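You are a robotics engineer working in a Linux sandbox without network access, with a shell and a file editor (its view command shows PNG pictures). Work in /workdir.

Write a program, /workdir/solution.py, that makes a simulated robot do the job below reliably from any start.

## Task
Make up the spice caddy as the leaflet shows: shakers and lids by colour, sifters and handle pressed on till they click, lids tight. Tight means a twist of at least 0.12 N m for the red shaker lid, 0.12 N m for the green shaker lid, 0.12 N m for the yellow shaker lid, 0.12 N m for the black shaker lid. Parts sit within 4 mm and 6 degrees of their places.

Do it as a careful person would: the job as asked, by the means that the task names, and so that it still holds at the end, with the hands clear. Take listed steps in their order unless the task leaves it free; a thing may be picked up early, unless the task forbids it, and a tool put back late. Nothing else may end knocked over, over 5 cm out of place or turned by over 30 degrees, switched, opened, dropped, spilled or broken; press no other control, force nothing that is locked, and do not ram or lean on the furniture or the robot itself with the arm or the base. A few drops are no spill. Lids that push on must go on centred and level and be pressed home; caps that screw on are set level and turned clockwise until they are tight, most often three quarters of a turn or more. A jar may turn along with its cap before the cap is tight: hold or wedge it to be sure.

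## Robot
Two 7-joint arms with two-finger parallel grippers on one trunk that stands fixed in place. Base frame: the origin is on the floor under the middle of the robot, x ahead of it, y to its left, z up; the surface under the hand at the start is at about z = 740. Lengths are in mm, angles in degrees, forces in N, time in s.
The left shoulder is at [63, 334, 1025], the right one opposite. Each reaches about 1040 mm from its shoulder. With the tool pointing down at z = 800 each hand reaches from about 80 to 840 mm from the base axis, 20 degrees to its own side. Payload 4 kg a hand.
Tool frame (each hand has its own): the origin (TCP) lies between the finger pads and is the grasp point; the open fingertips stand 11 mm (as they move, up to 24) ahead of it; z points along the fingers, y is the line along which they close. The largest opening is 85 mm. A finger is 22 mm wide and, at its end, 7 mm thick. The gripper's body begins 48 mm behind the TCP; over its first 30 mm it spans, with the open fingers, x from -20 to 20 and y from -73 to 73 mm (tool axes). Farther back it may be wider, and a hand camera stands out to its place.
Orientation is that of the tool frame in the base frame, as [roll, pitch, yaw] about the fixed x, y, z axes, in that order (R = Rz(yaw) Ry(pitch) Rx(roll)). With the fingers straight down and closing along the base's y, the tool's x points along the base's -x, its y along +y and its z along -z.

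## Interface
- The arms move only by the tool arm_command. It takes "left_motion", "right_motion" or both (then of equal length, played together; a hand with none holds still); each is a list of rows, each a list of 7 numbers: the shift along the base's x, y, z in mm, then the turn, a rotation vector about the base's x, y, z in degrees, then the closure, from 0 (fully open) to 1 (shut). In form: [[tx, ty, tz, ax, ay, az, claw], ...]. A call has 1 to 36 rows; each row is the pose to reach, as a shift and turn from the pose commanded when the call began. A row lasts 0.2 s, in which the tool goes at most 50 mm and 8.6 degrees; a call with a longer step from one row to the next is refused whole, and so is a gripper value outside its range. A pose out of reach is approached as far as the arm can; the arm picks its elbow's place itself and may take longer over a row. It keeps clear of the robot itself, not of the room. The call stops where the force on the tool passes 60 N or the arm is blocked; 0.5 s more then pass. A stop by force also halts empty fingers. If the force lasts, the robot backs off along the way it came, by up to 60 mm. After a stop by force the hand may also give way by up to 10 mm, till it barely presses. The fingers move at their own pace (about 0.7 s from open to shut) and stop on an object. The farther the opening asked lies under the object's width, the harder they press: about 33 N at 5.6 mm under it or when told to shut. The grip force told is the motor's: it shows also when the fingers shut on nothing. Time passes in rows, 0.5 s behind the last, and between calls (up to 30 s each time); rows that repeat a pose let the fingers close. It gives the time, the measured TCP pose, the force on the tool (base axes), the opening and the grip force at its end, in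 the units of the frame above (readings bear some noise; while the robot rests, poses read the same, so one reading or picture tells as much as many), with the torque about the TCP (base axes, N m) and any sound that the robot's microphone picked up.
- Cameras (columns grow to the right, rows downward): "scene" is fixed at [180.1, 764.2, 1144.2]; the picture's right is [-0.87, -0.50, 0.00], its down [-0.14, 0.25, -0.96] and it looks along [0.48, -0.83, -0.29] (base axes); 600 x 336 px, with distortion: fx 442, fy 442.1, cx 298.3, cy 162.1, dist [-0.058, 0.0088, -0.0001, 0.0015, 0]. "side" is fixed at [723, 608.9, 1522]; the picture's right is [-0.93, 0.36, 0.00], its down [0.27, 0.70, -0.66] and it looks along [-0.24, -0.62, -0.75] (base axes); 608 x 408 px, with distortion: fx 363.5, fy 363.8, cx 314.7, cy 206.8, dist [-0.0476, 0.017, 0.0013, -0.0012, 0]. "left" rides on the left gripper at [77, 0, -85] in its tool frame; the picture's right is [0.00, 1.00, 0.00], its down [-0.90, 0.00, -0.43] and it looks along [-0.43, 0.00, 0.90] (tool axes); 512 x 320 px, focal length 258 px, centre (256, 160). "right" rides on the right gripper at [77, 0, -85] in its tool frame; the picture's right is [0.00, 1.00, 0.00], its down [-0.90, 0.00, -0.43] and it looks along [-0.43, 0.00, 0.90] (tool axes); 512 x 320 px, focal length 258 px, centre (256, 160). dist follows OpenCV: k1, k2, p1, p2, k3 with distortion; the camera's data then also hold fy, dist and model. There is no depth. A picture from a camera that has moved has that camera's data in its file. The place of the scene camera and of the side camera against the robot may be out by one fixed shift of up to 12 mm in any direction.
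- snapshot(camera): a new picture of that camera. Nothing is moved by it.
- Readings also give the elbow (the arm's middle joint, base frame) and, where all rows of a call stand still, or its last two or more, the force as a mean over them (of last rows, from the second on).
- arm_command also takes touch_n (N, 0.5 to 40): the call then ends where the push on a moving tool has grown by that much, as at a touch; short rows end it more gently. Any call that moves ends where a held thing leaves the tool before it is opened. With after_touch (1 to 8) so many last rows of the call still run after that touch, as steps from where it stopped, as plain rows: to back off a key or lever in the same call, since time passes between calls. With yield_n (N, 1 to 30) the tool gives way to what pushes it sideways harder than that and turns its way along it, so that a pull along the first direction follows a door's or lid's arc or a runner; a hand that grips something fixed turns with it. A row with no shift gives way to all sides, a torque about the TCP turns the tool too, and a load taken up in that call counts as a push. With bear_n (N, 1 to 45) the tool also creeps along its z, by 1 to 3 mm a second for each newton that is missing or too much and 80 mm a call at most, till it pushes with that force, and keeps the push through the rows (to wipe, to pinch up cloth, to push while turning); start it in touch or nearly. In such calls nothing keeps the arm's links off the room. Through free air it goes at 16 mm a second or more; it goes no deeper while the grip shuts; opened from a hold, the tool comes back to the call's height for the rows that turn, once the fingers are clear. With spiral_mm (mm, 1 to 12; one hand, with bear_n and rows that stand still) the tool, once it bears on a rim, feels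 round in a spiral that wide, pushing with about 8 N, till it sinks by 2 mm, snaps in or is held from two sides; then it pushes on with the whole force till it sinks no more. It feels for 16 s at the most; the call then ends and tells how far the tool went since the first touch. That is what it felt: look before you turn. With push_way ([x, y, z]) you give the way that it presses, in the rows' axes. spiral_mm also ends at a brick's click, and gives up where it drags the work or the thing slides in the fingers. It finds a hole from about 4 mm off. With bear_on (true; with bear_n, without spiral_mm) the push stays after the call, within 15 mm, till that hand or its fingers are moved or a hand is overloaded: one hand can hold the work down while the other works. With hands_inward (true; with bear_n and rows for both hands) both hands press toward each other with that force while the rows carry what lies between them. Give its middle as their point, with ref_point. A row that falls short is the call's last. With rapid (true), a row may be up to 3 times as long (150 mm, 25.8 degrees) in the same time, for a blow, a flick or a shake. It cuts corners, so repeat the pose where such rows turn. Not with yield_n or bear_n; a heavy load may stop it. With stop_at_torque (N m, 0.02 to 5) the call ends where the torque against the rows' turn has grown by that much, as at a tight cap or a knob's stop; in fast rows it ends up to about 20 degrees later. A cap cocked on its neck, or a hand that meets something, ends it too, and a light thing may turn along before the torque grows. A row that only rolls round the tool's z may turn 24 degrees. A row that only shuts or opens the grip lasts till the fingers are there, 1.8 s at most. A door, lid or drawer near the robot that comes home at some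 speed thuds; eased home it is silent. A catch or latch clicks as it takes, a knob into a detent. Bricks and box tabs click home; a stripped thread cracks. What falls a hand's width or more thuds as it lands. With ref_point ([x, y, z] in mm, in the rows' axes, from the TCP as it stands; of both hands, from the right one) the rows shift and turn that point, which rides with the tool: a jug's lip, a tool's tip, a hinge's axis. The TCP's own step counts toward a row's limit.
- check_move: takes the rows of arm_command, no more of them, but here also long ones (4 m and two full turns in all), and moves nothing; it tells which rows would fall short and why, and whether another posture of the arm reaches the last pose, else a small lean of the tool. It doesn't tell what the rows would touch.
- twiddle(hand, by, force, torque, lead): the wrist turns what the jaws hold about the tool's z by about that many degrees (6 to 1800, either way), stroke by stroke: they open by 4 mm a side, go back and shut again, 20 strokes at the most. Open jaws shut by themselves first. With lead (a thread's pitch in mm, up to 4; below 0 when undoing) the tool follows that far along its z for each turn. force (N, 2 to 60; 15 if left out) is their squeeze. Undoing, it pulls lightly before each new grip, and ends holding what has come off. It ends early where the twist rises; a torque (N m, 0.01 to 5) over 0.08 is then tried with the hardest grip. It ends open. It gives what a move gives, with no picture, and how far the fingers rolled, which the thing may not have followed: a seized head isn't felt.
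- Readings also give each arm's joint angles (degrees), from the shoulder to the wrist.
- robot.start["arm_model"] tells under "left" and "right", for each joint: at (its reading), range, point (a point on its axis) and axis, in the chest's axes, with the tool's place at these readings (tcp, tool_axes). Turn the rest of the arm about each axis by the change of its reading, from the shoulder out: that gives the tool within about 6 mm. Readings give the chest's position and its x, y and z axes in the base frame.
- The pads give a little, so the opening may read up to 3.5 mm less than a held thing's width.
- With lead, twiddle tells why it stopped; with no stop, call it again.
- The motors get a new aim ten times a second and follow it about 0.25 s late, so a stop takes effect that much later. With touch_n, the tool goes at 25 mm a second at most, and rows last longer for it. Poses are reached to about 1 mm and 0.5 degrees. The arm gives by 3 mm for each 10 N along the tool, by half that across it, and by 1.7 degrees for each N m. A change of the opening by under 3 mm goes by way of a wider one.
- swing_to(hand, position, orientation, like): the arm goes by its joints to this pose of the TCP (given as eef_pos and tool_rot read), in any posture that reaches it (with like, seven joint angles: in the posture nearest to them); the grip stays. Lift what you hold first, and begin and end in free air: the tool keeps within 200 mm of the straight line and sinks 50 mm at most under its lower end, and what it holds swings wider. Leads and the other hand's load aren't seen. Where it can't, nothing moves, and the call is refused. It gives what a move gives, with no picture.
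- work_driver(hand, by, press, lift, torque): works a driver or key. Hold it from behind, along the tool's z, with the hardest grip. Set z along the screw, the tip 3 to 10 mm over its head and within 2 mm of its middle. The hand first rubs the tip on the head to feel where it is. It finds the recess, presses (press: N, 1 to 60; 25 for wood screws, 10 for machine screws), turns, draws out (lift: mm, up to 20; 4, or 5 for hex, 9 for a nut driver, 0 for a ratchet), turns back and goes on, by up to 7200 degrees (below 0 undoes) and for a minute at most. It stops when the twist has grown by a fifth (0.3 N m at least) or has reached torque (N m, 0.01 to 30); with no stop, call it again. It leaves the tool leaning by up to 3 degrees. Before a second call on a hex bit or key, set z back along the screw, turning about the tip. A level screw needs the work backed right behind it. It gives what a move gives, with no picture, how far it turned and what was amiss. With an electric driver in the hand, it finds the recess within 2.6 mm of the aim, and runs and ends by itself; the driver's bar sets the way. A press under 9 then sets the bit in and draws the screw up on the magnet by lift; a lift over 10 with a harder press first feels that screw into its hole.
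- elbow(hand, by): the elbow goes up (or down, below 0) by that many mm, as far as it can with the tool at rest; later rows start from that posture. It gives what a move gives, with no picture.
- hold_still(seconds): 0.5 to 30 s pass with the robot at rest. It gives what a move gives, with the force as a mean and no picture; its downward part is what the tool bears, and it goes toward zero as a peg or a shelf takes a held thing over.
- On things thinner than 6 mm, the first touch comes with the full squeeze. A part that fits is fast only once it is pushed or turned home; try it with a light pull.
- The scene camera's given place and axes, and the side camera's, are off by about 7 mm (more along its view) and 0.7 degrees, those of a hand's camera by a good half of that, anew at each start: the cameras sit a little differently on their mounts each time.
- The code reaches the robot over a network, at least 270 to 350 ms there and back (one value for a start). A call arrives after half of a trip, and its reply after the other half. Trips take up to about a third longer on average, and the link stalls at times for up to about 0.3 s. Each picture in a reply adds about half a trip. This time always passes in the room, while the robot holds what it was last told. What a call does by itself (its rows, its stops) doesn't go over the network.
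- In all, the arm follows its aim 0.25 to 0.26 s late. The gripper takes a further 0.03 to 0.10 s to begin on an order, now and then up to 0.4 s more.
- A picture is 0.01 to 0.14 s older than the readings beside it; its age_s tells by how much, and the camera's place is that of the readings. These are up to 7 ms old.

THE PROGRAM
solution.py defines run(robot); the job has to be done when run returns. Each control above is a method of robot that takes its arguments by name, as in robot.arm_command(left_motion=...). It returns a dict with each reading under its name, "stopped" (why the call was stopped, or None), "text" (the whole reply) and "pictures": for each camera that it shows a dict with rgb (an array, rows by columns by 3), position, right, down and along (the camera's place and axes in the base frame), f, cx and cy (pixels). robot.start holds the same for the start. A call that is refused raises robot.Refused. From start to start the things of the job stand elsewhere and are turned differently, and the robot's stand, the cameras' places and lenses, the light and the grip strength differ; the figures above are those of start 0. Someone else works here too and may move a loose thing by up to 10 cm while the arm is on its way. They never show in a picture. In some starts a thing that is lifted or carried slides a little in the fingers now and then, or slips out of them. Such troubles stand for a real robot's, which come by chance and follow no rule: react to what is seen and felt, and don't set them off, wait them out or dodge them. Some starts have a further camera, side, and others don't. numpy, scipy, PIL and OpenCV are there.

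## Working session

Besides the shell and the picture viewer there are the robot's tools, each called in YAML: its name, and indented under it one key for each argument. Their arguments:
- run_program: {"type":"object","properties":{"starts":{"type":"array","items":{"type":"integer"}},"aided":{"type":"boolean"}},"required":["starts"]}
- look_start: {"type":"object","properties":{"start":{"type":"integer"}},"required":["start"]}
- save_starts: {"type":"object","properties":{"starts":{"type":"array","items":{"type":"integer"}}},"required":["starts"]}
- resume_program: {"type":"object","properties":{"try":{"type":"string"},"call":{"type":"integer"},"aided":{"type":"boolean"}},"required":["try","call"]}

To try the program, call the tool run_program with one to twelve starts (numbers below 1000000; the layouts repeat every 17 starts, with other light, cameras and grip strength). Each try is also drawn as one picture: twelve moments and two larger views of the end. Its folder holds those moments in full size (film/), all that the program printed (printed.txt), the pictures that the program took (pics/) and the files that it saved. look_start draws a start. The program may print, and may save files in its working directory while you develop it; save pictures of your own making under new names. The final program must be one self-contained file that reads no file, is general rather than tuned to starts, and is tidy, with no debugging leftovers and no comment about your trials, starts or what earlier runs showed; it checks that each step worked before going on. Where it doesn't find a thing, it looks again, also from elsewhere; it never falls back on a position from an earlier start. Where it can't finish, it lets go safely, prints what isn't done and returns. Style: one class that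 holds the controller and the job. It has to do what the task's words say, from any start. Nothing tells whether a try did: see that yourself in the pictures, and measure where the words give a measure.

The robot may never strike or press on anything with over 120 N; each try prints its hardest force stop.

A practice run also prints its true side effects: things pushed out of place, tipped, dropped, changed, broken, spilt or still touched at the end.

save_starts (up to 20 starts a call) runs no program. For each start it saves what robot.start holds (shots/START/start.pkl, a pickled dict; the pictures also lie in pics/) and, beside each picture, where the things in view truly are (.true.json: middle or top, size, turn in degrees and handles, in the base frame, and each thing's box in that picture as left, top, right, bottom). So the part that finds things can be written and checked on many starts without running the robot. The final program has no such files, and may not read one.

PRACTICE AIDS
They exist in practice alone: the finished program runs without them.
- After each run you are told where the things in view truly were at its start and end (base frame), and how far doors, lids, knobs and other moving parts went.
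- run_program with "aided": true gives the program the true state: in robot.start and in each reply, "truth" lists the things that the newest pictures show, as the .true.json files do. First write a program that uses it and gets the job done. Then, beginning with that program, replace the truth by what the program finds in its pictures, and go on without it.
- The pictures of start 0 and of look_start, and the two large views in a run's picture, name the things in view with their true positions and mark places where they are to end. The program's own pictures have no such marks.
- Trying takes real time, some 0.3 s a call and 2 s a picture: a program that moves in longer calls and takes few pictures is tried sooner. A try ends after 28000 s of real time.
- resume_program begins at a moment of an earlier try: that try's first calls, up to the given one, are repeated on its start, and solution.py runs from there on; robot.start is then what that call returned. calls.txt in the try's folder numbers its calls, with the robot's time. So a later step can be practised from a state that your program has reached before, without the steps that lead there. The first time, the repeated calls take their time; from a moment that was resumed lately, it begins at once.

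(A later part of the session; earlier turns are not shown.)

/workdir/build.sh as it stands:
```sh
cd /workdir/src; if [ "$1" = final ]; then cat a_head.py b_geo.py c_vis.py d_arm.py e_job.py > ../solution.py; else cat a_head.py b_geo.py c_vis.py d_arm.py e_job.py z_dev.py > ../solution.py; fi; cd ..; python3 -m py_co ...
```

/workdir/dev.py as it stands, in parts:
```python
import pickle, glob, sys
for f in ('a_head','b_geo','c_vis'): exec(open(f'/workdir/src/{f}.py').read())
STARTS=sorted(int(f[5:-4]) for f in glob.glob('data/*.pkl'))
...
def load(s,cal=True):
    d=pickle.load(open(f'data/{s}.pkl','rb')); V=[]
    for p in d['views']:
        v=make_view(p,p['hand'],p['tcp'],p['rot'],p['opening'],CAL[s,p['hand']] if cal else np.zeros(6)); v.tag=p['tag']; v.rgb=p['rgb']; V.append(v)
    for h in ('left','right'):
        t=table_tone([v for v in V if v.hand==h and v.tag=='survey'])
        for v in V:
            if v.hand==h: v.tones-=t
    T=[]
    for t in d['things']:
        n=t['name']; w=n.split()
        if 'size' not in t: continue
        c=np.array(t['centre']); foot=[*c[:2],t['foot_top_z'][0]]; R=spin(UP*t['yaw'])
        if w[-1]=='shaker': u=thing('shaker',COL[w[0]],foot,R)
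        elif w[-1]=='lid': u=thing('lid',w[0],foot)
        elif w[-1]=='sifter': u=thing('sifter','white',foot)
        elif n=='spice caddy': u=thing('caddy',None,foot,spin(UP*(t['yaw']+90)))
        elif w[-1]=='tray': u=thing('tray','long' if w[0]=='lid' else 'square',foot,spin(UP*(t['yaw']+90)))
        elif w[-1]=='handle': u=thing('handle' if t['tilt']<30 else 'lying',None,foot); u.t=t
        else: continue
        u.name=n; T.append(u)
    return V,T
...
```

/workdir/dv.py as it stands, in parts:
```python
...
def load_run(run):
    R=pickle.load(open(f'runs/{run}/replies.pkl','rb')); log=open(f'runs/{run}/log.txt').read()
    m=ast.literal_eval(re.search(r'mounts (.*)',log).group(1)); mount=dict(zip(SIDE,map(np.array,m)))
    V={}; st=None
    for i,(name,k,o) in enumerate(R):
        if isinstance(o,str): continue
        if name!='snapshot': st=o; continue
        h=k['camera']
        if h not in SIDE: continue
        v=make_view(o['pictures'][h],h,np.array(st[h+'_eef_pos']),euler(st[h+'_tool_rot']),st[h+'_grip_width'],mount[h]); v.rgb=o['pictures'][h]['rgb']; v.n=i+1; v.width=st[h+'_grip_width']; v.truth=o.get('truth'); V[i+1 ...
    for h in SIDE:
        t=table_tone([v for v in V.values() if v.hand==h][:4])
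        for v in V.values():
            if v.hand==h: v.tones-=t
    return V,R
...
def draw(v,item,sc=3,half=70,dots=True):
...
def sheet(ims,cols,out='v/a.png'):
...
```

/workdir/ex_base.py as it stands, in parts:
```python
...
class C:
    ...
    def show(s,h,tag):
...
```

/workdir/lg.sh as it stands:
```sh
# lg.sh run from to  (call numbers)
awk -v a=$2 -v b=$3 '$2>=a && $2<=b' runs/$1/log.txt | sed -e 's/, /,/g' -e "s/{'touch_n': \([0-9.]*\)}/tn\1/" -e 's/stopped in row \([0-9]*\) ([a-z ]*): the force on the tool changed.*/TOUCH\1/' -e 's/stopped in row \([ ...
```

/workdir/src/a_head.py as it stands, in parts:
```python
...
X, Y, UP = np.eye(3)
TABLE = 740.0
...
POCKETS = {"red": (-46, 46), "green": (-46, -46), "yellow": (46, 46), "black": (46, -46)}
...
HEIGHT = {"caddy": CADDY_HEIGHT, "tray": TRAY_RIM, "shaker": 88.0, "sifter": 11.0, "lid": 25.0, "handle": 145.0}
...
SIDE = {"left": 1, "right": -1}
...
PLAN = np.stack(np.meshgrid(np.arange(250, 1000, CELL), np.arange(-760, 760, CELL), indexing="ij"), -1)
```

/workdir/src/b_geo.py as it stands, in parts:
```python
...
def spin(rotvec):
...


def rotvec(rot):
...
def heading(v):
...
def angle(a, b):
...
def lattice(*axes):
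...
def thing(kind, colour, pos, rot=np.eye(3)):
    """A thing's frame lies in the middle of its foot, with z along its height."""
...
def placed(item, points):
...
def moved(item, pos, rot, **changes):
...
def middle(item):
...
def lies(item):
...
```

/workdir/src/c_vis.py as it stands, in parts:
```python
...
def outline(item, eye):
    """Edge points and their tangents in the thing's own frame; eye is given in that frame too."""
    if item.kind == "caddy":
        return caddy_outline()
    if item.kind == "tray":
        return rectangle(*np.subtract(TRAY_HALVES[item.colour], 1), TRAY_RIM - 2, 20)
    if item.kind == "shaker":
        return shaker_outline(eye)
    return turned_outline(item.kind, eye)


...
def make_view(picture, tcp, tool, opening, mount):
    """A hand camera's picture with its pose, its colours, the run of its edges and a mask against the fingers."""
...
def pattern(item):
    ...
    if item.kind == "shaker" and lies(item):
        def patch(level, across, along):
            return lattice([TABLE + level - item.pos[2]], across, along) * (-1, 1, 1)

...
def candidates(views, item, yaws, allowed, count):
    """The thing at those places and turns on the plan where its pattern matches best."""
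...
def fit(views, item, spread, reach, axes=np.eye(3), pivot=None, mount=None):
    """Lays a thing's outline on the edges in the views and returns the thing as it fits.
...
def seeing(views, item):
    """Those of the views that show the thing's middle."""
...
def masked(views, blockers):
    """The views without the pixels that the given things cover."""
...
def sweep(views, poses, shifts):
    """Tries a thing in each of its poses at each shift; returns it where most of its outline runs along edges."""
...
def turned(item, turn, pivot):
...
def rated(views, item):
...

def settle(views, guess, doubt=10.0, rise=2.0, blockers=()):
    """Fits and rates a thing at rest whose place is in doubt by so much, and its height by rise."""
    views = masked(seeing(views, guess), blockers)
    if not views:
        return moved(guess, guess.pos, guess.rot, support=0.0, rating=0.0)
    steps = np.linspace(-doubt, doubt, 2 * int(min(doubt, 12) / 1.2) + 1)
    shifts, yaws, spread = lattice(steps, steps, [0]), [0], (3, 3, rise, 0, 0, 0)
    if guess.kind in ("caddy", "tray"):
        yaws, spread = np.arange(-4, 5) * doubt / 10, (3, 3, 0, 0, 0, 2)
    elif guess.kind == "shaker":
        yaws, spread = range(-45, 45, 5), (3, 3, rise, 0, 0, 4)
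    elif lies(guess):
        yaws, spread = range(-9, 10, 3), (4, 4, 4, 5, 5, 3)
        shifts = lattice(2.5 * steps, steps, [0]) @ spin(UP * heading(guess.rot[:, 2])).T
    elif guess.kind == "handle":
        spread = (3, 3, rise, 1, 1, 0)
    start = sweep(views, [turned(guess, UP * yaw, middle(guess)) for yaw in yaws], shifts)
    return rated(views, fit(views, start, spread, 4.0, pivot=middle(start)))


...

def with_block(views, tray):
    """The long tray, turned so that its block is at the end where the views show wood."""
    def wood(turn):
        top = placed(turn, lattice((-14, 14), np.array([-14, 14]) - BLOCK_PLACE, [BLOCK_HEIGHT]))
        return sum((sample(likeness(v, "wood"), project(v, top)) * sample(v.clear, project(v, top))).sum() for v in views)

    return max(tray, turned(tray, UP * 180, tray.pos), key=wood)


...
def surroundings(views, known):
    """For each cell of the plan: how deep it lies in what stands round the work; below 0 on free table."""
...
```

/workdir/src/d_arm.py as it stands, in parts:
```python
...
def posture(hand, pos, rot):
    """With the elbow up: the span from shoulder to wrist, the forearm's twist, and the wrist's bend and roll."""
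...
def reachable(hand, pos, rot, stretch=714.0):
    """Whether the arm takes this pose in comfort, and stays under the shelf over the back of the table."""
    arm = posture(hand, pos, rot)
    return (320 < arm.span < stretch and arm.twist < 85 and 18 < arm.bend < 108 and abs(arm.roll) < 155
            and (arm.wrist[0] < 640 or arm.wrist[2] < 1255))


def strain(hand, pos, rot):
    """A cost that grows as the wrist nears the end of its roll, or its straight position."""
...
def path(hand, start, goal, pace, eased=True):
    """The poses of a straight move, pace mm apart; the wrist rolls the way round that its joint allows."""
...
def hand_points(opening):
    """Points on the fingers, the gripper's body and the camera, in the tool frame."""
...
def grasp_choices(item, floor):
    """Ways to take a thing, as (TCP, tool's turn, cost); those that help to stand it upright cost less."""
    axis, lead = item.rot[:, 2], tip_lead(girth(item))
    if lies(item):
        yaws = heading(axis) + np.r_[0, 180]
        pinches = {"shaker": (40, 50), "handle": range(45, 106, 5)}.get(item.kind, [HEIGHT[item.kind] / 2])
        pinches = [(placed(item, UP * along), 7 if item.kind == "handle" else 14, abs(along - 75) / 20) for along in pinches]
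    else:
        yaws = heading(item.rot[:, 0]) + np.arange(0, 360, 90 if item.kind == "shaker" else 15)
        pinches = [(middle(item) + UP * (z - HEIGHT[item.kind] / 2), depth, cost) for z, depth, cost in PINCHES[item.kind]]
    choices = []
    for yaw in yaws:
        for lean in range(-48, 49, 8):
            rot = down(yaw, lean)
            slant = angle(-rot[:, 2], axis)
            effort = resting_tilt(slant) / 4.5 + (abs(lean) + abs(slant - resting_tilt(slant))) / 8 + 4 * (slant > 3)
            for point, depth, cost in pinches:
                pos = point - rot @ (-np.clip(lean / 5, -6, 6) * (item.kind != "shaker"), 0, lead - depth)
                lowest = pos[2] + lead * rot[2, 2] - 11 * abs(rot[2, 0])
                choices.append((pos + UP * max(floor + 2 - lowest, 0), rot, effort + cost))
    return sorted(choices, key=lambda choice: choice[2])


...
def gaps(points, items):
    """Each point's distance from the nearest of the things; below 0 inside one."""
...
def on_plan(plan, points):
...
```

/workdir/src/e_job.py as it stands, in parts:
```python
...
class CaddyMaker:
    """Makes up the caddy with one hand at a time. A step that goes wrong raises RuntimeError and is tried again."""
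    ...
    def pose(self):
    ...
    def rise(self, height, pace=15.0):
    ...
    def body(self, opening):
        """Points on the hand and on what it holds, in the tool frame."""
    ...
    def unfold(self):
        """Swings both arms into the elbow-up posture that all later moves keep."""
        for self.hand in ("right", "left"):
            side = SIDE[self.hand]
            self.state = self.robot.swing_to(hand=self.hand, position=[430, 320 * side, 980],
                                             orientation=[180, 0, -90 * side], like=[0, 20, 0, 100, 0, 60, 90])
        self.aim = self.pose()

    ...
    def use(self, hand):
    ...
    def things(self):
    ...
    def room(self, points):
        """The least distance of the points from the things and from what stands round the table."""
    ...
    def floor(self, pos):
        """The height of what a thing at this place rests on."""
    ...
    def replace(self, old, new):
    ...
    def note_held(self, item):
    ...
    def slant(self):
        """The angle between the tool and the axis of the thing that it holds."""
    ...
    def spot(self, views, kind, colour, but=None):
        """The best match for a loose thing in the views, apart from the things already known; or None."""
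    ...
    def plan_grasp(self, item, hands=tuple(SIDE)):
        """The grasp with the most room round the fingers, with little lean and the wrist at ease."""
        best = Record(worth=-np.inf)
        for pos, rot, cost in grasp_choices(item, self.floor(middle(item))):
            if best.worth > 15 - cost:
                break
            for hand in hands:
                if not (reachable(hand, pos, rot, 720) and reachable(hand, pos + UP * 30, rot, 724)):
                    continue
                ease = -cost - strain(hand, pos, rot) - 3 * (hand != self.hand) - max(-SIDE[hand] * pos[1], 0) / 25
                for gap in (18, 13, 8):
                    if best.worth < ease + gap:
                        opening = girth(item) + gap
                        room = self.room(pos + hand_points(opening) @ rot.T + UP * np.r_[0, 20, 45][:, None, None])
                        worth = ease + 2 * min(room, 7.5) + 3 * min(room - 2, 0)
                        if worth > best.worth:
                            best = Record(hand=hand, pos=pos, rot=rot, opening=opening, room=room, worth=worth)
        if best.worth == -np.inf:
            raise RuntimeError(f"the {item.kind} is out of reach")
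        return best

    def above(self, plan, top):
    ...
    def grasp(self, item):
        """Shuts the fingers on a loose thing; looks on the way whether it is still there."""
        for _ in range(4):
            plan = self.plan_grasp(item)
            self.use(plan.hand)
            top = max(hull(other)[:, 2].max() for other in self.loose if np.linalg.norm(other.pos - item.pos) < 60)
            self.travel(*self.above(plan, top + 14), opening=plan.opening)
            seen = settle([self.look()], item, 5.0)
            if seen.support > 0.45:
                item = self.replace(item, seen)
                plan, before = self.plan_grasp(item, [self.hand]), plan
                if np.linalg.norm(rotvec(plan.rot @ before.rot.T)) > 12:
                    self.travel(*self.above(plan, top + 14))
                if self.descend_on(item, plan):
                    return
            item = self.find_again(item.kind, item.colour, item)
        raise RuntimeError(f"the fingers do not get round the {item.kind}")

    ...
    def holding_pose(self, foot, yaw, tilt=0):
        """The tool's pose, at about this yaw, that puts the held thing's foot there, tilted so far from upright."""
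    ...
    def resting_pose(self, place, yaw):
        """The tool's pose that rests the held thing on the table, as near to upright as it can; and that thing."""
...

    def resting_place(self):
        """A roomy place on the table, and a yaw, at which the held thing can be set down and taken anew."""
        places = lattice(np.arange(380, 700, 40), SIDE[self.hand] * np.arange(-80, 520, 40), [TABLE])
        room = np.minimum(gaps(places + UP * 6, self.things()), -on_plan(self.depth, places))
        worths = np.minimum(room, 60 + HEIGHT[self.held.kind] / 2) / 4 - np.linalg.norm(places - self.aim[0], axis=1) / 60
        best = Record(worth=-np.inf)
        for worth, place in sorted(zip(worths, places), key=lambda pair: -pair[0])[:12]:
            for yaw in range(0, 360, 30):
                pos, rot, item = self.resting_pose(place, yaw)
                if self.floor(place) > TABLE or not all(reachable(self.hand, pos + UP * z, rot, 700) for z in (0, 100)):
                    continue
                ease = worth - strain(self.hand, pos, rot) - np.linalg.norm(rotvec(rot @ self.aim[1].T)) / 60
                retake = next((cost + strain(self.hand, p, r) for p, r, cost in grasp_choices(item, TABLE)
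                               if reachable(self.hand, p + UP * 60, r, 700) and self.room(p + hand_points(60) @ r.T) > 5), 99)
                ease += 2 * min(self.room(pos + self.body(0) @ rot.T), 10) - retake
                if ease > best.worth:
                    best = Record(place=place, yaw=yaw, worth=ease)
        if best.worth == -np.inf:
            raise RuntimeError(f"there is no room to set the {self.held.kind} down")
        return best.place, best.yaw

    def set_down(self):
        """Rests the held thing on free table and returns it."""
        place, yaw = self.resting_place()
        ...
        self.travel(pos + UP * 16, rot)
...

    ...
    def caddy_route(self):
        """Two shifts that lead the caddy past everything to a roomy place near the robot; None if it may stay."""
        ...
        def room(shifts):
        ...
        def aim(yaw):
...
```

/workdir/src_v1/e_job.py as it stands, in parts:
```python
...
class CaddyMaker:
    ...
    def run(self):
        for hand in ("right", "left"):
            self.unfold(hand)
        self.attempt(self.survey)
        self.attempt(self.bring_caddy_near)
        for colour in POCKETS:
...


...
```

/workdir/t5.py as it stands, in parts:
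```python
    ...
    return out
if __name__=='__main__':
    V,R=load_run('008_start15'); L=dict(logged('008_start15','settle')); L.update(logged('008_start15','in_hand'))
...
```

```bash
cd /workdir && python3 - <<'EOF'
s=open('src/c_vis.py').read()
a=s.index('def settle'); b=s.index('def with_block')
s=s[:a]+'''def settle(views, guess, doubt, rise=0.3, blockers=()):
    """Fits and rates a thing at rest whose place is in doubt by so much, and its height by rise."""
    views = masked(seeing(views, guess), blockers)
    if not views:
        return moved(guess, guess.pos, guess.rot, support=0.0, rating=0.0)
    steps = np.linspace(-doubt, doubt, 2 * int(doubt / 1.2) + 1)
    shifts, yaws, spread = lattice(steps, steps, [0]), [0], (3, 3, rise, 0, 0, 0)
    if guess.kind in ("caddy", "tray"):
        yaws, spread = np.arange(-4, 5) * doubt / 10, (3, 3, 0, 0, 0, 2)
    elif guess.kind == "handle" and lies(guess):
        yaws, spread = range(-9, 10, 3), (4, 4, 2 * rise, 2.5 * rise, 2.5 * rise, 3)
        shifts = lattice(2.5 * steps, steps, [0]) @ spin(UP * heading(guess.rot[:, 2])).T
    elif guess.kind == "handle":
        spread = (3, 3, rise, 1, 1, 0)
    elif lies(guess):
        yaws, spread = range(-20, 21, 4), (3, 3, rise, 0, 0, 4)
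    elif guess.kind == "shaker":
        yaws, spread = range(-45, 45, 5), (3, 3, rise, 0, 0, 4)
    start = sweep(views, [turned(guess, UP * yaw, middle(guess)) for yaw in yaws], shifts)
    return rated(views, fit(views, start, spread, 4.0, pivot=middle(start)))


def search(views, kind, colour, allowed, count=3):
    """Likely things of one kind within the allowed cells of the plan, the best first."""
    yaws = {"caddy": range(0, 360, 5), "tray": range(0, 180, 3)}.get(kind, [0])
    foot = TABLE if kind in ("caddy", "tray") else TABLE + (7 if kind == "handle" else 2)
    guesses = candidates(views, thing(kind, colour, (0, 0, foot)), yaws, allowed, count)
    lying = thing(kind, colour, (-HEIGHT[kind] / 2, 0, TABLE + (19 if kind == "handle" else 25)), spin(Y * 90))
    if kind == "shaker":
        guesses += candidates(views, lying, range(0, 360, 10), allowed, count)
    if kind == "handle":
        for guess in candidates(views, lying, range(0, 180, 6), allowed, count):
            guesses += [guess, turned(guess, UP * 180, placed(guess, UP * (HEIGHT[kind] / 2 + 10)))]
    doubt = 3.0 if kind == "tray" else 10.0
    return sorted((settle(views, guess, doubt, rise=2.0) for guess in guesses), key=lambda found: -found.rating)


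'''+s[b:]
a=s.index('        def patch(level'); b=s.index('    if item.kind == "shaker":\n        return [(spice, rings')
s=s[:a]+'''        def patch(across, along):
            return lattice([22], across, along) @ [UP @ item.rot, np.cross(UP @ item.rot, UP), UP]

        return [(spice, patch((-12, 0, 12), (10, 18, 26)), 0.7), (spice, patch((-40, 40), (10, 26)), -0.4),
                (colour, patch((-12, -4, 4, 12), (37, 53)), 0.6), (colour, patch((-12, 0, 12), (18, 75)), -0.4)]
'''+s[b:]
open('src/c_vis.py','w').write(s)
s=open('src/e_job.py').read()
s=s.replace('''        for self.hand in ("right", "left"):
            side = SIDE[self.hand]
            self.state = self.robot.swing_to(hand=self.hand, position=[430, 320 * side, 980],
                                             orientation=[180, 0, -90 * side], like=[0, 20, 0, 100, 0, 60, 90])
''','''        for hand in ("right", "left"):
            self.state = self.robot.swing_to(hand=hand, position=[430, 320 * SIDE[hand], 980],
                                             orientation=[180, 0, -90 * SIDE[hand]], like=[0, 20, 0, 100, 0, 60, 90])
''')
open('src/e_job.py','w').write(s)
for f in ('dv.py','dev.py'):
    s=open(f).read()
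    s=s.replace("v=make_view(o['pictures'][h],h,","v=make_view(o['pictures'][h],").replace("v.n=i+1;","v.n=i+1; v.hand=h;")
    s=s.replace("make_view(p,p['hand'],","make_view(p,").replace("v.tag=p['tag'];","v.tag=p['tag']; v.hand=p['hand'];").replace("('a_head','b_geo','c_vis'):","('a_head','b_geo','c_vis','d_arm'):")
    open(f,'w').write(s)
EOF
cat > src/z_dev.py <<'EOF'


# ================= development only
import pickle, os, time, traceback
_LOG = open("log.txt", "w"); _REPLIES = []; _M = [None]; _TRUTH = [None]
def _r(a, n=1): return np.round(np.asarray(a, float), n).tolist()
def _log(*a):
    print(round(_M[0].state.get("t", 0)), len(_REPLIES), *a, file=_LOG, flush=True)
_NAMES = dict(red="paprika", green="oregano", yellow="garlic", black="pepper")
def _err(t):
    def same(n):
        w = n.split()
        return w[-1] == t.kind and (t.kind not in ("shaker", "lid") or w[0] in (t.colour, _NAMES[t.colour]))
    c = [u for u in _TRUTH[0] or [] if same(u["name"]) and "centre" in u]
    if not c or t.kind == "tray": return ""
    u = min(c, key=lambda u: np.linalg.norm(middle(t) - u["centre"]))
    return f"ERR{_r(middle(t) - u['centre'])} tilt {angle(t.rot[:, 2], UP):.0f}/{u['tilt']}"
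def _d(t): return f"{t.kind} {t.colour} {_r(t.pos)} z{_r(t.rot[:, 2], 3)} y{heading(t.rot[:, 0]):.1f} s{t.support:.2f} r{t.rating:.2f} {_err(t)}"
class _Robot:
    def __init__(s, robot, script=()):
        s.r, s.Refused, s.script = robot, robot.Refused, list(script)
        s.start = s.script.pop(0)[2] if s.script else robot.start
        _REPLIES.append(("start", None, s.start))
    def __getattr__(s, name):
        def call(**k):
            if s.script:
                was, _, o = s.script.pop(0); assert was == name, (was, name, len(_REPLIES))
                if isinstance(o, str): _REPLIES.append((name, k, o)); raise s.Refused(o)
            else:
                try: o = getattr(s.r, name)(**k)
                except s.Refused as e: _REPLIES.append((name, k, str(e))); _log("REFUSED", name, e); raise
            _REPLIES.append((name, k, o))
            if name == "snapshot": _TRUTH[0] = o.get("truth")
            else:
                h = k.get("hand") or ("left" if "left_motion" in k else "right")
                x = {a: b for a, b in k.items() if "motion" not in a and a != "hand"}
                txt = [l[:150] for l in o["text"].split("\n") if any(w in l for w in ("heard", "stopped", "went", "rolled", "short"))]
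                print(" ", round(o["t"]), len(_REPLIES), name[:5], h[0], _r(o[h + "_eef_pos"]), _r(o[h + "_tool_rot"], 0), "F", _r(o[h + "_contact_force"], 0), "w", o[h + "_grip_width"], x or "", *txt, file=_LOG, flush=True)
            return o
        return call
def _wrap(name, show):
    f = globals()[name]
    def g(*a, **k):
        o = f(*a, **k); show(o, *a, **k); return o
    globals()[name] = g
_wrap("in_hand", lambda o, v, g: _log("in_hand", _d(o), "tool", _r((o.pos - v.tcp) @ v.tool), "d", _r((o.pos - g.pos) @ v.tool), _r(rotvec(o.rot @ g.rot.T) @ v.tool)))
_wrap("settle", lambda o, v, g, doubt=10, *a, **k: doubt < 10 and g.kind != "tray" and _log("settle", _d(o), "d", _r(o.pos - g.pos), _r(rotvec(o.rot @ g.rot.T)[2])))
def _wrapm(name, show):
    f = getattr(CaddyMaker, name)
    def g(s, *a, **k):
        if name.startswith(("fit_", "bring_c", "find_", "set_d", "insp")): _log("==", name, *[x for x in a if isinstance(x, str)])
        try: o = f(s, *a, **k)
        except RuntimeError as e:
            if not hasattr(e, "logged"): _log("!!", str(e)[:110]); e.logged = 1
            raise
        show(o, s, *a); return o
    g.__name__ = name; setattr(CaddyMaker, name, g)
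for _n in ("fit_shaker", "fit_sifter", "fit_lid", "fit_handle", "bring_caddy_near", "set_down", "inspect", "empty_hand"): _wrapm(_n, lambda *a: None)
_wrapm("find_again", lambda o, *a: _log("refound", _d(o)))
_wrapm("survey", lambda o, s: [_log("found", _d(t)) for t in s.things()] + [_log("mounts", _r(list(s.mount.values()), 2))])
_wrapm("descend_on", lambda o, s, t, p: _log("plan", t.kind, _r(p.pos), f"yaw {heading(p.rot[:, 1]) - 90:.0f} lean {angle(-p.rot[:, 2], UP):.0f} open {p.opening} room {p.room:.1f} worth {p.worth:.1f}", o))
_wrapm("caddy_route", lambda o, s: _log("route", o))
_wrapm("push", lambda o, s, *a: _log("push", round(o, 1)))
def run(robot, script=()):
    if os.path.exists("/workdir/resume.txt") and not script:
        f, n = open("/workdir/resume.txt").read().split(); script = pickle.load(open(f, "rb"))[:int(n) + 1]
    t0 = time.time(); m = _M[0] = CaddyMaker(_Robot(robot, script))
    try: m.run()
    except Exception: print(traceback.format_exc()[-600:])
    pickle.dump(_REPLIES, open("replies.pkl", "wb"))
    print("fitted", len(m.fitted), "t", m.state["t"], "calls", len(_REPLIES), "real", round(time.time() - t0))
EOF
sh build.sh; cat > t7.py <<'EOF'
exec(open('dv.py').read())
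import time
V,R=load_run('008_start6')
allowed=np.ones(PLAN.shape[:2],bool)
for ns in ((169,171,174),(171,),(169,174)):
    C=search([V[n] for n in ns],'shaker','yellow',allowed)
    print([(middle(c).round(1).tolist(),c.rot[:,2].round(2).tolist(),round(c.support,2),round(c.rating,2)) for c in C[:3]])
C=search([V[n] for n in (169,171,174)],'shaker','yellow',allowed)
sheet([draw(V[n],C[0],4,50) for n in (169,171,174)],3)
EOF
python3 t7.py; python3 t4.py 2>&1 | grep -v " handle " | tail -22
```

```text
1376 solution.py
[([534.6, 277.4, 764.7], [0.45, 0.89, -0.0], np.float32(0.73), np.float32(0.65)), ([525.0, 255.5, 787.2], [0.0, 0.0, 1.0], np.float32(0.47), np.float32(0.26)), ([512.5, 234.6, 766.0], [-0.51, -0.86, -0.0], np.float32(0.3), np.float32(0.2))]
[([534.6, 277.3, 764.9], [0.47, 0.88, -0.0], np.float32(0.77), np.float32(0.71)), ([535.1, 257.1, 785.4], [0.0, -0.0, 1.0], np.float32(0.46), np.float32(0.25)), ([506.5, 262.0, 764.4], [-0.85, 0.53, 0.0], np.float32(0.36), np.float32(0.22))]
[([534.9, 277.2, 764.7], [0.45, 0.89, -0.0], np.float32(0.68), np.float32(0.6)), ([506.7, 259.1, 765.5], [-0.93, 0.37, 0.0], np.float32(0.4), np.float32(0.25)), ([526.4, 248.6, 785.8], [0.0, -0.0, 1.0], np.float32(0.39), np.float32(0.23))]
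Traceback (most recent call last):
  File "/workdir/t4.py", line 21, in <module>
    h=C[0]; vs=seeing([v for v in V if v.hand=='right' and v.tag in('survey','caddy handle')],h); h=settle(vs,h)
                                                                                                    ~~~~~~^^^^^^
TypeError: settle() missing 1 required positional argument: 'doubt'
```

```bash
cd /workdir && sed -i 's/h=settle(vs,h)/h=settle(vs,h,10.,2.)/' t4.py && python3 t4.py 2>&1 | sed 's/np.float32//g' | cut -c1-150 | tail -30
```

```text
FAIL 30 lid red [(0.79, 7), (0.19, 484), (0.09, 245)]
FAIL 30 lid green [(0.73, 7), (0.11, 89)]
FAIL 30 lid yellow [(0.74, 7)]
FAIL 30 lid black [(0.52, 7), (0.23, 503), (0.18, 479)]
FAIL 30 sifter white [(0.78, 9), (0.71, 8), (0.69, 8), (0.67, 9)]
FAIL 30 handle None [(0.32, 507), (0.3, 505), (0.26, 526), (0.24, 10)]
30 handle 0.27 [730.7 -28.6 762.2] [ 0.13  0.99 -0.01] [([606.0, -520.0, 756.0], 92)] 29
FAIL 32 caddy None [(0.32, 10), (0.09, 232)]
FAIL 32 tray long [(0.65, 6), (0.26, 85)]
FAIL 32 tray square [(0.52, 11), (0.37, 708)]
FAIL 32 shaker red [(0.62, 10), (0.35, 33), (0.32, 9), (0.25, 29)]
FAIL 32 shaker green [(0.43, 10), (0.26, 29), (0.16, 495), (0.12, 430)]
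FAIL 32 shaker yellow [(0.7, 12), (0.3, 11), (0.26, 27), (0.24, 26)]
FAIL 32 shaker black [(0.6, 11), (0.34, 10), (0.29, 20), (0.23, 351)]
32 handle 0.49 [ 592.  -411.8  817.4] [-0.   -0.03  1.  ] [([595.0, -415.0, 819.0], 0)] 28
FAIL 33 tray square [(0.63, 7), (0.27, 28)]
33 handle 0.44 [ 562.4 -343.4  761.4] [ 0.42 -0.9  -0.13] [([567.0, -344.0, 762.0], 97)] 28
('caddy', None) rating 0.46 0.64 sup 0.53 bad 0.13 err 4.6 0.0
('tray', 'long') rating 0.5 0.69 sup 0.69 bad 0.28 err 5.7 0.0
('tray', 'square') rating 0.37 0.64 sup 0.6 bad 0.29 err 5.5 0.0
('lid', 'red') rating 0.6 0.71 sup 0.74 bad 0.23 err 5.7 0.0
('lid', 'green') rating 0.61 0.78 sup 0.79 bad 0.2 err 5.4 0.0
('lid', 'yellow') rating 0.46 0.68 sup 0.55 bad 0.18 err 5.7 0.0
('lid', 'black') rating 0.53 0.7 sup 0.62 bad 0.22 err 5.5 0.0
('shaker', 'red') rating 0.34 0.59 sup 0.53 bad 0.49 err 5.5 1.9
('shaker', 'green') rating 0.33 0.61 sup 0.44 bad 0.62 err 5.2 1.0
('shaker', 'yellow') rating 0.18 0.6 sup 0.31 bad 0.73 err 5.6 1.7
('shaker', 'black') rating 0.24 0.49 sup 0.4 bad 0.48 err 5.4 2.9
('sifter', 'white') rating 0.25 0.73 sup 0.45 bad 0.86 err 5.9 0.0
('handle', None) rating 0.26 0.42 sup 0.41 bad 0.2 err 4.6 0.0
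```

```bash
cd /workdir && cat > recal.py <<'EOF'
from dev import *
C={}
for s in STARTS:
    V,T=load(s,False); cad=[t for t in T if t.kind=='caddy'][0]
    for h in SIDE:
        vs=[v for v in V if v.hand==h]
        f=max((c for c in search([v for v in vs if v.tag=='survey'],'caddy',None,np.ones(PLAN.shape[:2],bool),2)),key=lambda c:c.rating); f.mount=np.zeros(6)
        for reach in (14.,4.): f=fit(seeing(vs,f),f,(10,10,0,0,0,5),reach,mount=f.mount)
        C[s,h]=f.mount; print(s,h,len(seeing(vs,f)),round(f.support,2),(f.pos-cad.pos).round(1),end=' | ')
    print()
pickle.dump(C,open('cal.pkl','wb'))
EOF
python3 recal.py; python3 t4.py 2>&1 | sed 's/np.float32//g' | cut -c1-150 | tail -36
```

```text
17 left 5 0.88 [-0.   0.2 -0. ] | 17 right 5 0.89 [-0.3 -0.1 -0. ] | 
18 left 5 0.82 [ 0.2  0.5 -0. ] | 18 right 5 0.81 [ 0.2  0.6 -0. ] | 
19 left 5 0.93 [ 0.2 -0.5  0. ] | 19 right 5 0.15 [ 132.6 -217.3    0. ] | 
20 left 5 0.81 [ 0.1  0.3 -0. ] | 20 right 5 0.85 [ 0.3  0.2 -0. ] | 
21 left 5 0.95 [ 0.1  0.  -0. ] | 21 right 5 0.9 [-0.  -0.2 -0. ] | 
22 left 6 0.86 [0.1 0.3 0. ] | 22 right 7 0.16 [ 109.6 -215.4    0. ] | 
24 left 5 0.91 [ 0.2  0.  -0. ] | 24 right 5 0.85 [ 0.2 -0.2 -0. ] | 
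25 left 6 0.92 [-0.2 -0.   0. ] | 25 right 8 0.12 [  46.6 -263.4   -0. ] | 
26 left 5 0.92 [-0.4  0.4 -0. ] | 26 right 5 0.9 [-0.3  0.5  0. ] | 
28 left 6 0.89 [-0.1  0.3  0. ] | 28 right 6 0.17 [  50.2 -273.5   -0. ] | 
30 left 5 0.94 [-0.   0.2  0. ] | 30 right 5 0.84 [-0.   0.3  0. ] | 
32 left 5 0.9 [-0.   0.1 -0. ] | 32 right 5 0.92 [ 0.   0.1 -0. ] | 
33 left 6 0.92 [ 0.  -0.1  0. ] | 33 right 7 0.14 [  57.9 -266.8    0. ] | 
17 handle 0.44 [ 644.9 -464.9  820.3] [ 0.   -0.01  1.  ] [([645.0, -465.0, 819.0], 0)] 29
18 handle 0.35 [ 594.4 -465.1  819.2] [-0. -0.  1.] [([595.0, -465.0, 819.0], 0)] 28
FAIL 19 sifter white [(0.51, 6), (0.48, 6), (0.29, 5), (0.29, 393)]
19 handle 0.39 [ 608.1 -388.3  756.5] [ 0.73 -0.68  0.08] [([608.0, -393.0, 758.0], 93)] 30
20 handle 0.45 [ 708.5 -443.9  757.2] [1.   0.06 0.06] [([708.0, -443.0, 757.0], 88)] 29
21 handle 0.45 [ 775.9 -325.8  765.8] [-0.99  0.07  0.1 ] [([779.0, -326.0, 764.0], 99)] 28
FAIL 22 tray long [(0.66, 14), (0.31, 63)]
FAIL 22 lid red [(0.55, 15), (0.19, 545), (0.16, 206)]
FAIL 22 lid green [(0.77, 15), (0.09, 223)]
FAIL 22 lid yellow [(0.52, 15), (0.09, 395)]
FAIL 22 lid black [(0.81, 15), (0.17, 569), (0.04, 391)]
FAIL 22 sifter white [(0.88, 15), (0.79, 14), (0.77, 12), (0.45, 1)]
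FAIL 22 handle None [(0.27, 518), (0.19, 521), (0.18, 337), (0.18, 496)]
22 handle 0.0 [702.  210.6 764.6] [ 0.96 -0.28 -0.04] [([692.0, -307.0, 819.0], 0)] 26
24 handle 0.47 [ 704.2 -409.6  819.6] [-0. -0.  1.] [([705.0, -410.0, 819.0], 0)] 27
25 handle 0.31 [ 596.  -266.7  818.7] [ 0.04 -0.    1.  ] [([595.0, -265.0, 819.0], 0)] 27
26 handle 0.57 [ 645.3 -364.3  820.4] [-0.01  0.    1.  ] [([645.0, -365.0, 819.0], 0)] 27
FAIL 28 lid red [(0.61, 6), (0.21, 517)]
FAIL 28 sifter white [(0.72, 8), (0.71, 8), (0.58, 6), (0.46, 0)]
28 handle 0.35 [ 619.3 -270.4  826.5] [-0.02 -0.    1.  ] [([625.0, -274.0, 819.0], 0)] 27
30 handle 0.49 [ 606.5 -519.1  757. ] [-0.3  -0.95 -0.02] [([606.0, -520.0, 756.0], 92)] 28
32 handle 0.53 [ 594.9 -414.5  820. ] [ 0.   -0.01  1.  ] [([595.0, -415.0, 819.0], 0)] 28
33 handle 0.41 [ 565.9 -345.2  763.8] [ 0.41 -0.9  -0.1 ] [([567.0, -344.0, 762.0], 97)] 29
('caddy', None) rating 0.57 0.77 sup 0.76 bad 0.12 err 0.6 0.0
('tray', 'long') rating 0.4 0.64 sup 0.59 bad 0.43 err 2.9 0.0
('tray', 'square') rating 0.43 0.65 sup 0.69 bad 0.41 err 2.8 0.0
('lid', 'red') rating 0.37 0.61 sup 0.41 bad 0.23 err 4.0 0.0
('lid', 'green') rating 0.48 0.72 sup 0.57 bad 0.2 err 4.0 0.0
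('lid', 'yellow') rating 0.46 0.64 sup 0.57 bad 0.23 err 5.7 0.0
('lid', 'black') rating 0.36 0.6 sup 0.45 bad 0.24 err 5.9 0.0
('shaker', 'red') rating 0.47 0.58 sup 0.68 bad 0.42 err 4.3 2.4
('shaker', 'green') rating 0.48 0.64 sup 0.59 bad 0.44 err 3.6 1.9
('shaker', 'yellow') rating 0.52 0.64 sup 0.59 bad 0.41 err 3.5 5.5
('shaker', 'black') rating 0.36 0.57 sup 0.53 bad 0.36 err 3.2 3.6
('sifter', 'white') rating 0.2 0.67 sup 0.35 bad 0.88 err 5.7 0.0
('handle', None) rating 0.32 0.44 sup 0.45 bad 0.33 err 5.5 0.0
```

```bash
cd /workdir && python3 - <<'EOF'
s=open('recal.py').read()
s=s.replace("f=max((c for c in search([v for v in vs if v.tag=='survey'],'caddy',None,np.ones(PLAN.shape[:2],bool),2)),key=lambda c:c.rating); f.mount=np.zeros(6)","f=moved(cad,cad.pos+[3,3,0],cad.rot,mount=np.zeros(6))").replace("; print(s,h,len(seeing(vs,f)),round(f.support,2),(f.pos-cad.pos).round(1),end=' | ')","; print(s,round(f.support,2),end=' | ')").replace("    print()\n","")
open('recal.py','w').write(s)
EOF
python3 recal.py; echo; (python3 t4.py 19 22 25 2>&1 | sed 's/np.float32//g' | cut -c1-150 > t4a.txt &  python3 t4.py 28 33 2>&1 | sed 's/np.float32//g' | cut -c1-150 > t4b.txt; wait); grep -h "FAIL\|shaker\|handle" t4a.txt t4b.txt
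cat > t8.py <<'EOF'
from dev import *
import time
exec(open('/workdir/src/e_job.py').read())
def mock(s):
    V,T=load(s); sv=[v for v in V if v.tag=='survey']
    m=CaddyMaker(Record(start={'left_tool_rot':[180,0,-90],'left_eef_pos':[400,480,980],'right_tool_rot':[180,0,90],'right_eef_pos':[400,-340,980],'left_grip_width':85,'right_grip_width':85}))
    m.caddy=[t for t in T if t.kind=='caddy'][0]; al=np.ones(PLAN.shape[:2],bool)
    m.trays=[with_block(sv,t) if t.colour=='long' else t for t in T if t.kind=='tray']
    m.depth=surroundings(sv,m.things()); m.loose=[t for t in T if t.kind in('shaker','lid','sifter')]
    m.replace(None,m.spot(sv+[v for v in V if v.tag=='caddy handle'],'handle',None))
    return m,V
def show(p): return f"{p.hand} {p.pos.round(0)} yaw {heading(p.rot[:,1])-90:.0f} lean {angle(-p.rot[:,2],UP):.0f} camz {p.rot[2,0]:.1f} open {p.opening} room {p.room:.1f} worth {p.worth:.1f}"
if __name__=='__main__':
  for s in (19,20,21,30,33):
    m,V=mock(s); r=m.caddy_route(); m.caddy.pos=m.caddy.pos+(r[-1] if r else 0); h=m.loose[-1]; m.loose=[h]; m.fitted=[(k,c) for k in('shaker','lid') for c in POCKETS]; m.hand='right'
    for k in range(2):
        t0=time.time(); p=m.plan_grasp(h); print(s,show(p),'along',round((p.pos+p.rot[:,2]*17-h.pos)@h.rot[:,2]),round(time.time()-t0,1))
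        m.hand=p.hand; m.state[p.hand+'_eef_pos']=p.pos; m.state[p.hand+'_tool_rot']=Rotation.from_matrix(p.rot).as_euler('xyz',degrees=True); m.state[p.hand+'_grip_width']=16; m.aim=m.pose(); m.note_held(h); m.loose=[]
        if m.slant()<53:
            for yaw in range(0,360,90):
                seat=m.seat('handle'); pos,rot=m.holding_pose(seat.pos,heading(seat.rot[:,0])+yaw); a=posture(m.hand,pos,rot)
                print('   ins',yaw,reachable(m.hand,pos+UP*26,rot,722),[round(m.room(pos+hand_points(26)@rot.T+UP*z),1) for z in (0,10)],round(a.span),round(a.twist),round(a.bend),round(a.roll))
            break
        t0=time.time(); pl,yaw=m.resting_place(); h=m.resting_pose(pl,yaw)[2]; m.held=None; m.loose=[h]; print('   rest',pl,yaw,h.rot[:,2].round(2),round(time.time()-t0,1))
EOF
python3 t8.py
```

```text
17 0.89 | 17 0.89 | 18 0.82 | 18 0.81 | 19 0.93 | 19 0.85 | 20 0.81 | 20 0.85 | 21 0.95 | 21 0.9 | 22 0.86 | 22 0.94 | 24 0.91 | 24 0.85 | 25 0.93 | 25 0.83 | 26 0.92 | 26 0.9 | 28 0.89 | 28 0.88 | 30 0.94 | 30 0.85 | 32 0.9 | 32 0.92 | 33 0.92 | 33 0.83 | 
19 handle 0.55 [ 607.  -392.4  756.3] [ 0.72 -0.69 -0.04] [([608.0, -393.0, 758.0], 93)] 31
22 handle 0.51 [ 691.8 -306.3  820.4] [-0.  0.  1.] [([692.0, -307.0, 819.0], 0)] 29
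25 handle 0.48 [ 595.7 -264.7  820.2] [-0.01 -0.    1.  ] [([595.0, -265.0, 819.0], 0)] 29
('shaker', 'red') rating 0.47 0.54 sup 0.69 bad 0.33 err 4.3 1.2
('shaker', 'green') rating 0.64 0.65 sup 0.78 bad 0.44 err 0.7 0.5
('shaker', 'yellow') rating 0.56 0.67 sup 0.74 bad 0.34 err 2.2 0.7
('shaker', 'black') rating 0.46 0.49 sup 0.64 bad 0.34 err 1.0 1.3
('handle', None) rating 0.49 0.52 sup 0.63 bad 0.27 err 1.1 0.0
28 handle 0.38 [ 624.9 -273.8  820.4] [ 0. -0.  1.] [([625.0, -274.0, 819.0], 0)] 29
33 handle 0.49 [ 567.  -344.1  762. ] [ 0.42 -0.9  -0.11] [([567.0, -344.0, 762.0], 97)] 30
('shaker', 'red') rating 0.65 0.68 sup 0.79 bad 0.42 err 0.7 0.8
('shaker', 'green') rating 0.59 0.59 sup 0.7 bad 0.38 err 1.3 0.4
('shaker', 'yellow') rating 0.55 0.64 sup 0.64 bad 0.35 err 2.5 2.8
('shaker', 'black') rating 0.6 0.62 sup 0.81 bad 0.36 err 1.2 0.5
('handle', None) rating 0.38 0.44 sup 0.56 bad 0.23 err 0.2 0.0
19 right [ 616. -401.  774.] yaw -224 lean 0 camz 0.0 open 34.0 room 8.9 worth -9.8 along 85 0.0
   rest [ 420. -360.  740.] 150 [ 0.87 -0.5   0.  ] 1.2
19 right [ 436. -369.  768.] yaw -210 lean 40 camz -0.6 open 34.0 room 9.0 worth -0.3 along 80 0.0
   ins 0 False [np.float64(-2.9), np.float64(7.1)] 778 34 130 -133
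   ins 90 False [np.float64(-2.9), np.float64(7.1)] 791 31 133 137
   ins 180 True [np.float64(-2.9), np.float64(7.1)] 459 82 47 141
   ins 270 False [np.float64(-2.9), np.float64(7.1)] 436 91 44 -145
20 right [ 741. -442.  777.] yaw -176 lean 0 camz 0.0 open 34.0 room 1.2 worth -25.7 along 105 0.3
   rest [ 460. -480.  740.] 180 [1. 0. 0.] 1.3
20 right [ 478. -480.  768.] yaw -180 lean 40 camz -0.6 open 34.0 room 9.0 worth -0.3 along 80 0.0
   ins 0 False [np.float64(-2.9), np.float64(7.1)] 808 16 139 -160
   ins 90 True [np.float64(-2.9), np.float64(7.1)] 691 37 102 133
   ins 180 False [np.float64(-2.9), np.float64(7.1)] 341 139 39 169
   ins 270 True [np.float64(-2.9), np.float64(7.1)] 541 57 65 -134
21 right [ 763. -325.  784.] yaw -184 lean 0 camz 0.0 open 34.0 room 9.0 worth -10.2 along 85 0.0
   rest [ 460. -200.  740.] 150 [-0.87  0.5   0.  ] 1.1
21 right [ 458. -199.  772.] yaw -210 lean 0 camz 0.0 open 34.0 room 9.0 worth -10.0 along 75 0.1
   rest [ 460. -200.  740.] 150 [-0.87  0.5   0.  ] 1.4
30 right [ 606. -522.  775.] yaw -107 lean 0 camz 0.0 open 34.0 room 9.0 worth -9.6 along 75 0.2
   rest [ 420. -360.  740.] 240 [-0.5  -0.87  0.  ] 1.3
30 right [ 411. -376.  768.] yaw 60 lean 40 camz -0.6 open 34.0 room 9.0 worth -0.3 along 80 0.0
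   ins 0 False [np.float64(-2.9), np.float64(7.1)] 744 33 132 135
   ins 90 False [np.float64(-2.9), np.float64(7.1)] 409 89 46 150
   ins 180 True [np.float64(-2.9), np.float64(7.1)] 412 88 46 -149
   ins 270 False [np.float64(-2.9), np.float64(7.1)] 746 32 132 -136
33 right [ 574. -360.  778.] yaw -245 lean 0 camz 0.0 open 34.0 room 2.1 worth -21.3 along 90 1.2
   rest [ 380. -240.  740.] 120 [ 0.5  -0.87 -0.  ] 1.2
33 right [ 389. -256.  768.] yaw -240 lean 40 camz -0.6 open 34.0 room 9.0 worth -0.3 along 80 0.0
   ins 0 False [np.float64(-2.9), np.float64(7.1)] 338 176 37 -179
   ins 90 True [np.float64(-2.9), np.float64(7.1)] 645 44 86 -129
   ins 180 False [np.float64(-2.9), np.float64(7.1)] 837 2 141 178
   ins 270 True [np.float64(-2.9), np.float64(7.1)] 631 46 82 129
```

```bash
cd /workdir && python3 - <<'EOF'
s=open('src/e_job.py').read()
a=s.index('    def resting_place'); b=s.index('    def set_down')
s=s[:a]+'''    def resting_place(self):
        """A roomy place on the table, and a yaw, at which the held thing can be set down and taken anew."""
        places = lattice(np.arange(380, 700, 40), SIDE[self.hand] * np.arange(-80, 520, 40), [TABLE])
        room = np.minimum(gaps(places + UP * 6, self.things()), -on_plan(self.depth, places))
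        worths = np.minimum(room, 60 + HEIGHT[self.held.kind] / 2) / 4 - np.linalg.norm(places - self.aim[0], axis=1) / 60
        best = Record(worth=-np.inf)
        for worth, place in sorted(zip(worths, places), key=lambda pair: -pair[0])[:12]:
            for yaw in range(0, 360, 30):
                pos, rot, item = self.resting_pose(place, yaw)
                if self.floor(place) == TABLE and all(reachable(self.hand, pos + UP * z, rot, 700) for z in (0, 100)):
                    ease = worth - strain(self.hand, pos, rot) - np.linalg.norm(rotvec(rot @ self.aim[1].T)) / 60
                    ease += 2 * min(self.room(pos + self.body(0) @ rot.T), 10) + self.plan_grasp(item, [self.hand]).worth
                    if ease > best.worth:
                        best = Record(place=place, yaw=yaw, worth=ease)
        if best.worth == -np.inf:
            raise RuntimeError(f"there is no room to set the {self.held.kind} down")
        return best.place, best.yaw

'''+s[b:]
s=s.replace('''        if best.worth == -np.inf:
            raise RuntimeError(f"the {item.kind} is out of reach")
        return best
''','''        return best
''')
s=s.replace('''            plan = self.plan_grasp(item)
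            self.use(plan.hand)
''','''            plan = self.plan_grasp(item)
            if plan.worth == -np.inf:
                raise RuntimeError(f"the {item.kind} is out of reach")
            self.use(plan.hand)
''')
s=s.replace('''                plan, before = self.plan_grasp(item, [self.hand]), plan
''','''                plan, before = self.plan_grasp(item, [self.hand]), plan
                if plan.worth == -np.inf:
                    continue
''')
open('src/e_job.py','w').write(s)
s=open('src/d_arm.py').read()
s=s.replace('''+ 4 * (slant > 3)
''','''+ 4 * (slant > 3)
            effort += 5 * (lies(item) and rot[2, 0] < -0.3)  # the camera would hang low over the table
''')
open('src/d_arm.py','w').write(s)
EOF
python3 t8.py | sed 's/np.float64//g'
```

```text
19 right [ 616. -401.  774.] yaw -224 lean 0 camz 0.0 open 34.0 room 8.9 worth -9.8 along 85 0.0
   rest [ 420. -360.  740.] 150 [ 0.87 -0.5   0.  ] 2.8
19 right [ 436. -369.  768.] yaw -210 lean 40 camz -0.6 open 34.0 room 9.0 worth -5.3 along 80 0.0
   ins 0 False [(-2.9), (7.1)] 778 34 130 -133
   ins 90 False [(-2.9), (7.1)] 791 31 133 137
   ins 180 True [(-2.9), (7.1)] 459 82 47 141
   ins 270 False [(-2.9), (7.1)] 436 91 44 -145
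20 right [ 741. -442.  777.] yaw -176 lean 0 camz 0.0 open 34.0 room 1.2 worth -25.7 along 105 0.4
   rest [ 460. -480.  740.] 180 [1. 0. 0.] 2.9
20 right [ 478. -480.  768.] yaw -180 lean 40 camz -0.6 open 34.0 room 9.0 worth -5.3 along 80 0.0
   ins 0 False [(-2.9), (7.1)] 808 16 139 -160
   ins 90 True [(-2.9), (7.1)] 691 37 102 133
   ins 180 False [(-2.9), (7.1)] 341 139 39 169
   ins 270 True [(-2.9), (7.1)] 541 57 65 -134
21 right [ 763. -325.  784.] yaw -184 lean 0 camz 0.0 open 34.0 room 9.0 worth -10.2 along 85 0.0
   rest [ 460. -160.  740.] 120 [-0.5   0.87  0.  ] 3.0
21 right [ 451. -144.  768.] yaw -240 lean 40 camz 0.6 open 34.0 room 9.0 worth -3.7 along 80 0.1
   ins 0 True [(-2.9), (7.1)] 436 87 46 -35
   ins 90 True [(-2.9), (7.1)] 438 87 46 36
   ins 180 False [(-2.9), (7.1)] 774 33 132 45
   ins 270 False [(-2.9), (7.1)] 773 33 132 -45
30 right [ 606. -522.  775.] yaw -107 lean 0 camz 0.0 open 34.0 room 9.0 worth -9.6 along 75 0.3
   rest [ 420. -440.  740.] 240 [-0.5  -0.87  0.  ] 3.3
30 right [ 413. -452.  768.] yaw 60 lean 40 camz -0.6 open 34.0 room 8.8 worth -5.5 along 75 0.0
   ins 0 False [(-7.9), (2.1)] 744 32 132 136
   ins 90 False [(-7.9), (2.1)] 409 90 46 151
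   ins 180 False [(-7.9), (2.1)] 412 89 46 -150
   ins 270 False [(-7.9), (2.1)] 746 32 132 -136
33 right [ 574. -360.  778.] yaw -245 lean 0 camz 0.0 open 34.0 room 2.1 worth -21.3 along 90 0.9
   rest [ 380. -240.  740.] 120 [ 0.5  -0.87 -0.  ] 4.0
33 right [ 389. -256.  768.] yaw -240 lean 40 camz -0.6 open 34.0 room 9.0 worth -5.3 along 80 0.0
   ins 0 False [(-2.9), (7.1)] 338 176 37 -179
   ins 90 True [(-2.9), (7.1)] 645 44 86 -129
   ins 180 False [(-2.9), (7.1)] 837 2 141 178
   ins 270 True [(-2.9), (7.1)] 631 46 82 129
```

```bash
cd /workdir && head -12 runs/008_start6/calls.txt | cut -c1-120; sh lg.sh 008_start6 2 10 80; python3 - <<'EOF'
s=open('src/d_arm.py').read()
s=s.replace("arm.twist < 85 and 18 < arm.bend < 108","arm.twist < 65 + arm.bend and 18 < arm.bend < 108").replace("abs(along - 75) / 20","abs(along - 80) / 8")
open('src/d_arm.py','w').write(s)
s=open('src/z_dev.py').read()
a=s.index('def run(robot, script')
s=s[:a]+'''_STATES = []; _SKIP = [0]
_attempt = CaddyMaker.attempt
def _att(s, step, *a):
    _STATES.append((len(_REPLIES) - 1, step.__name__, a, pickle.dumps({k: v for k, v in vars(s).items() if k not in ("robot", "depth")})))
    if len(_STATES) <= _SKIP[0]: return True
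    _log("-- step", len(_STATES) - 1, step.__name__, *a, "after call", len(_REPLIES) - 1)
    return _attempt(s, step, *a)
CaddyMaker.attempt = _att
def run(robot):
    t0 = time.time(); m = _M[0] = CaddyMaker(_Robot(robot))
    if os.path.exists("/workdir/resume.txt"):
        f, n = open("/workdir/resume.txt").read().split(); S, m.depth = pickle.load(open(f"/workdir/runs/{f}/states.pkl", "rb"))
        vars(m).update(pickle.loads(S[int(n)][3])); _SKIP[0] = int(n); _REPLIES.extend([("skip", None, "")] * S[int(n)][0]); _log("mounts", _r(list(m.mount.values()), 2))
    try: m.run()
    except Exception: print(traceback.format_exc()[-600:])
    pickle.dump(_REPLIES, open("replies.pkl", "wb")); pickle.dump((_STATES, m.depth), open("states.pkl", "wb"))
    print("fitted", len(m.fitted), "t", m.state["t"], "calls", len(_REPLIES), "real", round(time.time() - t0))
'''
open('src/z_dev.py','w').write(s)
EOF
rm -f resume.txt; sh build.sh; df -h /workdir | tail -1; du -sh runs/008_start6
```

```text
1 4.2 s swing_to
2 8.1 s swing_to
3 11.6 s arm_command
4 13.1 s arm_command
5 13.5 s snapshot
6 16.2 s arm_command
7 17.7 s arm_command
8 18.1 s snapshot
9 20.8 s arm_command
10 21.1 s snapshot
11 23.8 s arm_command
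12 25.3 s arm_command
4 2 swing r [430.5,-319.9,980.1] [-180,0,90] F [0,0.1,0.1] T -0.01 w 85.0 {'posi
8 3 swing l [430.1,320.3,980.3] [179.9,-0.1,-89.9] F [0.1,0.3,-0.6] T -0.03 w 85
12 4 l [600.5,38.8,980.1] [179.9,-0.1,-90] F [0.8,-0.7,0] T -0.05 w 85.1 
13 5 l [600.3,40.6,980.2] [-179.6,0.2,-90] F [0.5,-0.1,0.2] T -0.02 w 85.1 tn6
16 7 l [599.1,200.7,980.4] [179.9,0,-90] F [0.5,1.2,0.5] T 0.01 w 85.1 
18 8 l [600.4,200.1,979.4] [179.9,0,-90] F [-0.2,-0.7,-0.7] T 0.0 w 85.1 tn6
21 10 l [599.3,358.9,981.2] [179.9,0,-90] F [0.9,0.2,-1.1] T 0.01 w 85.1 
1385 solution.py
/dev/vda        252G  2.5G   79G   3% /
126M	runs/008_start6
```

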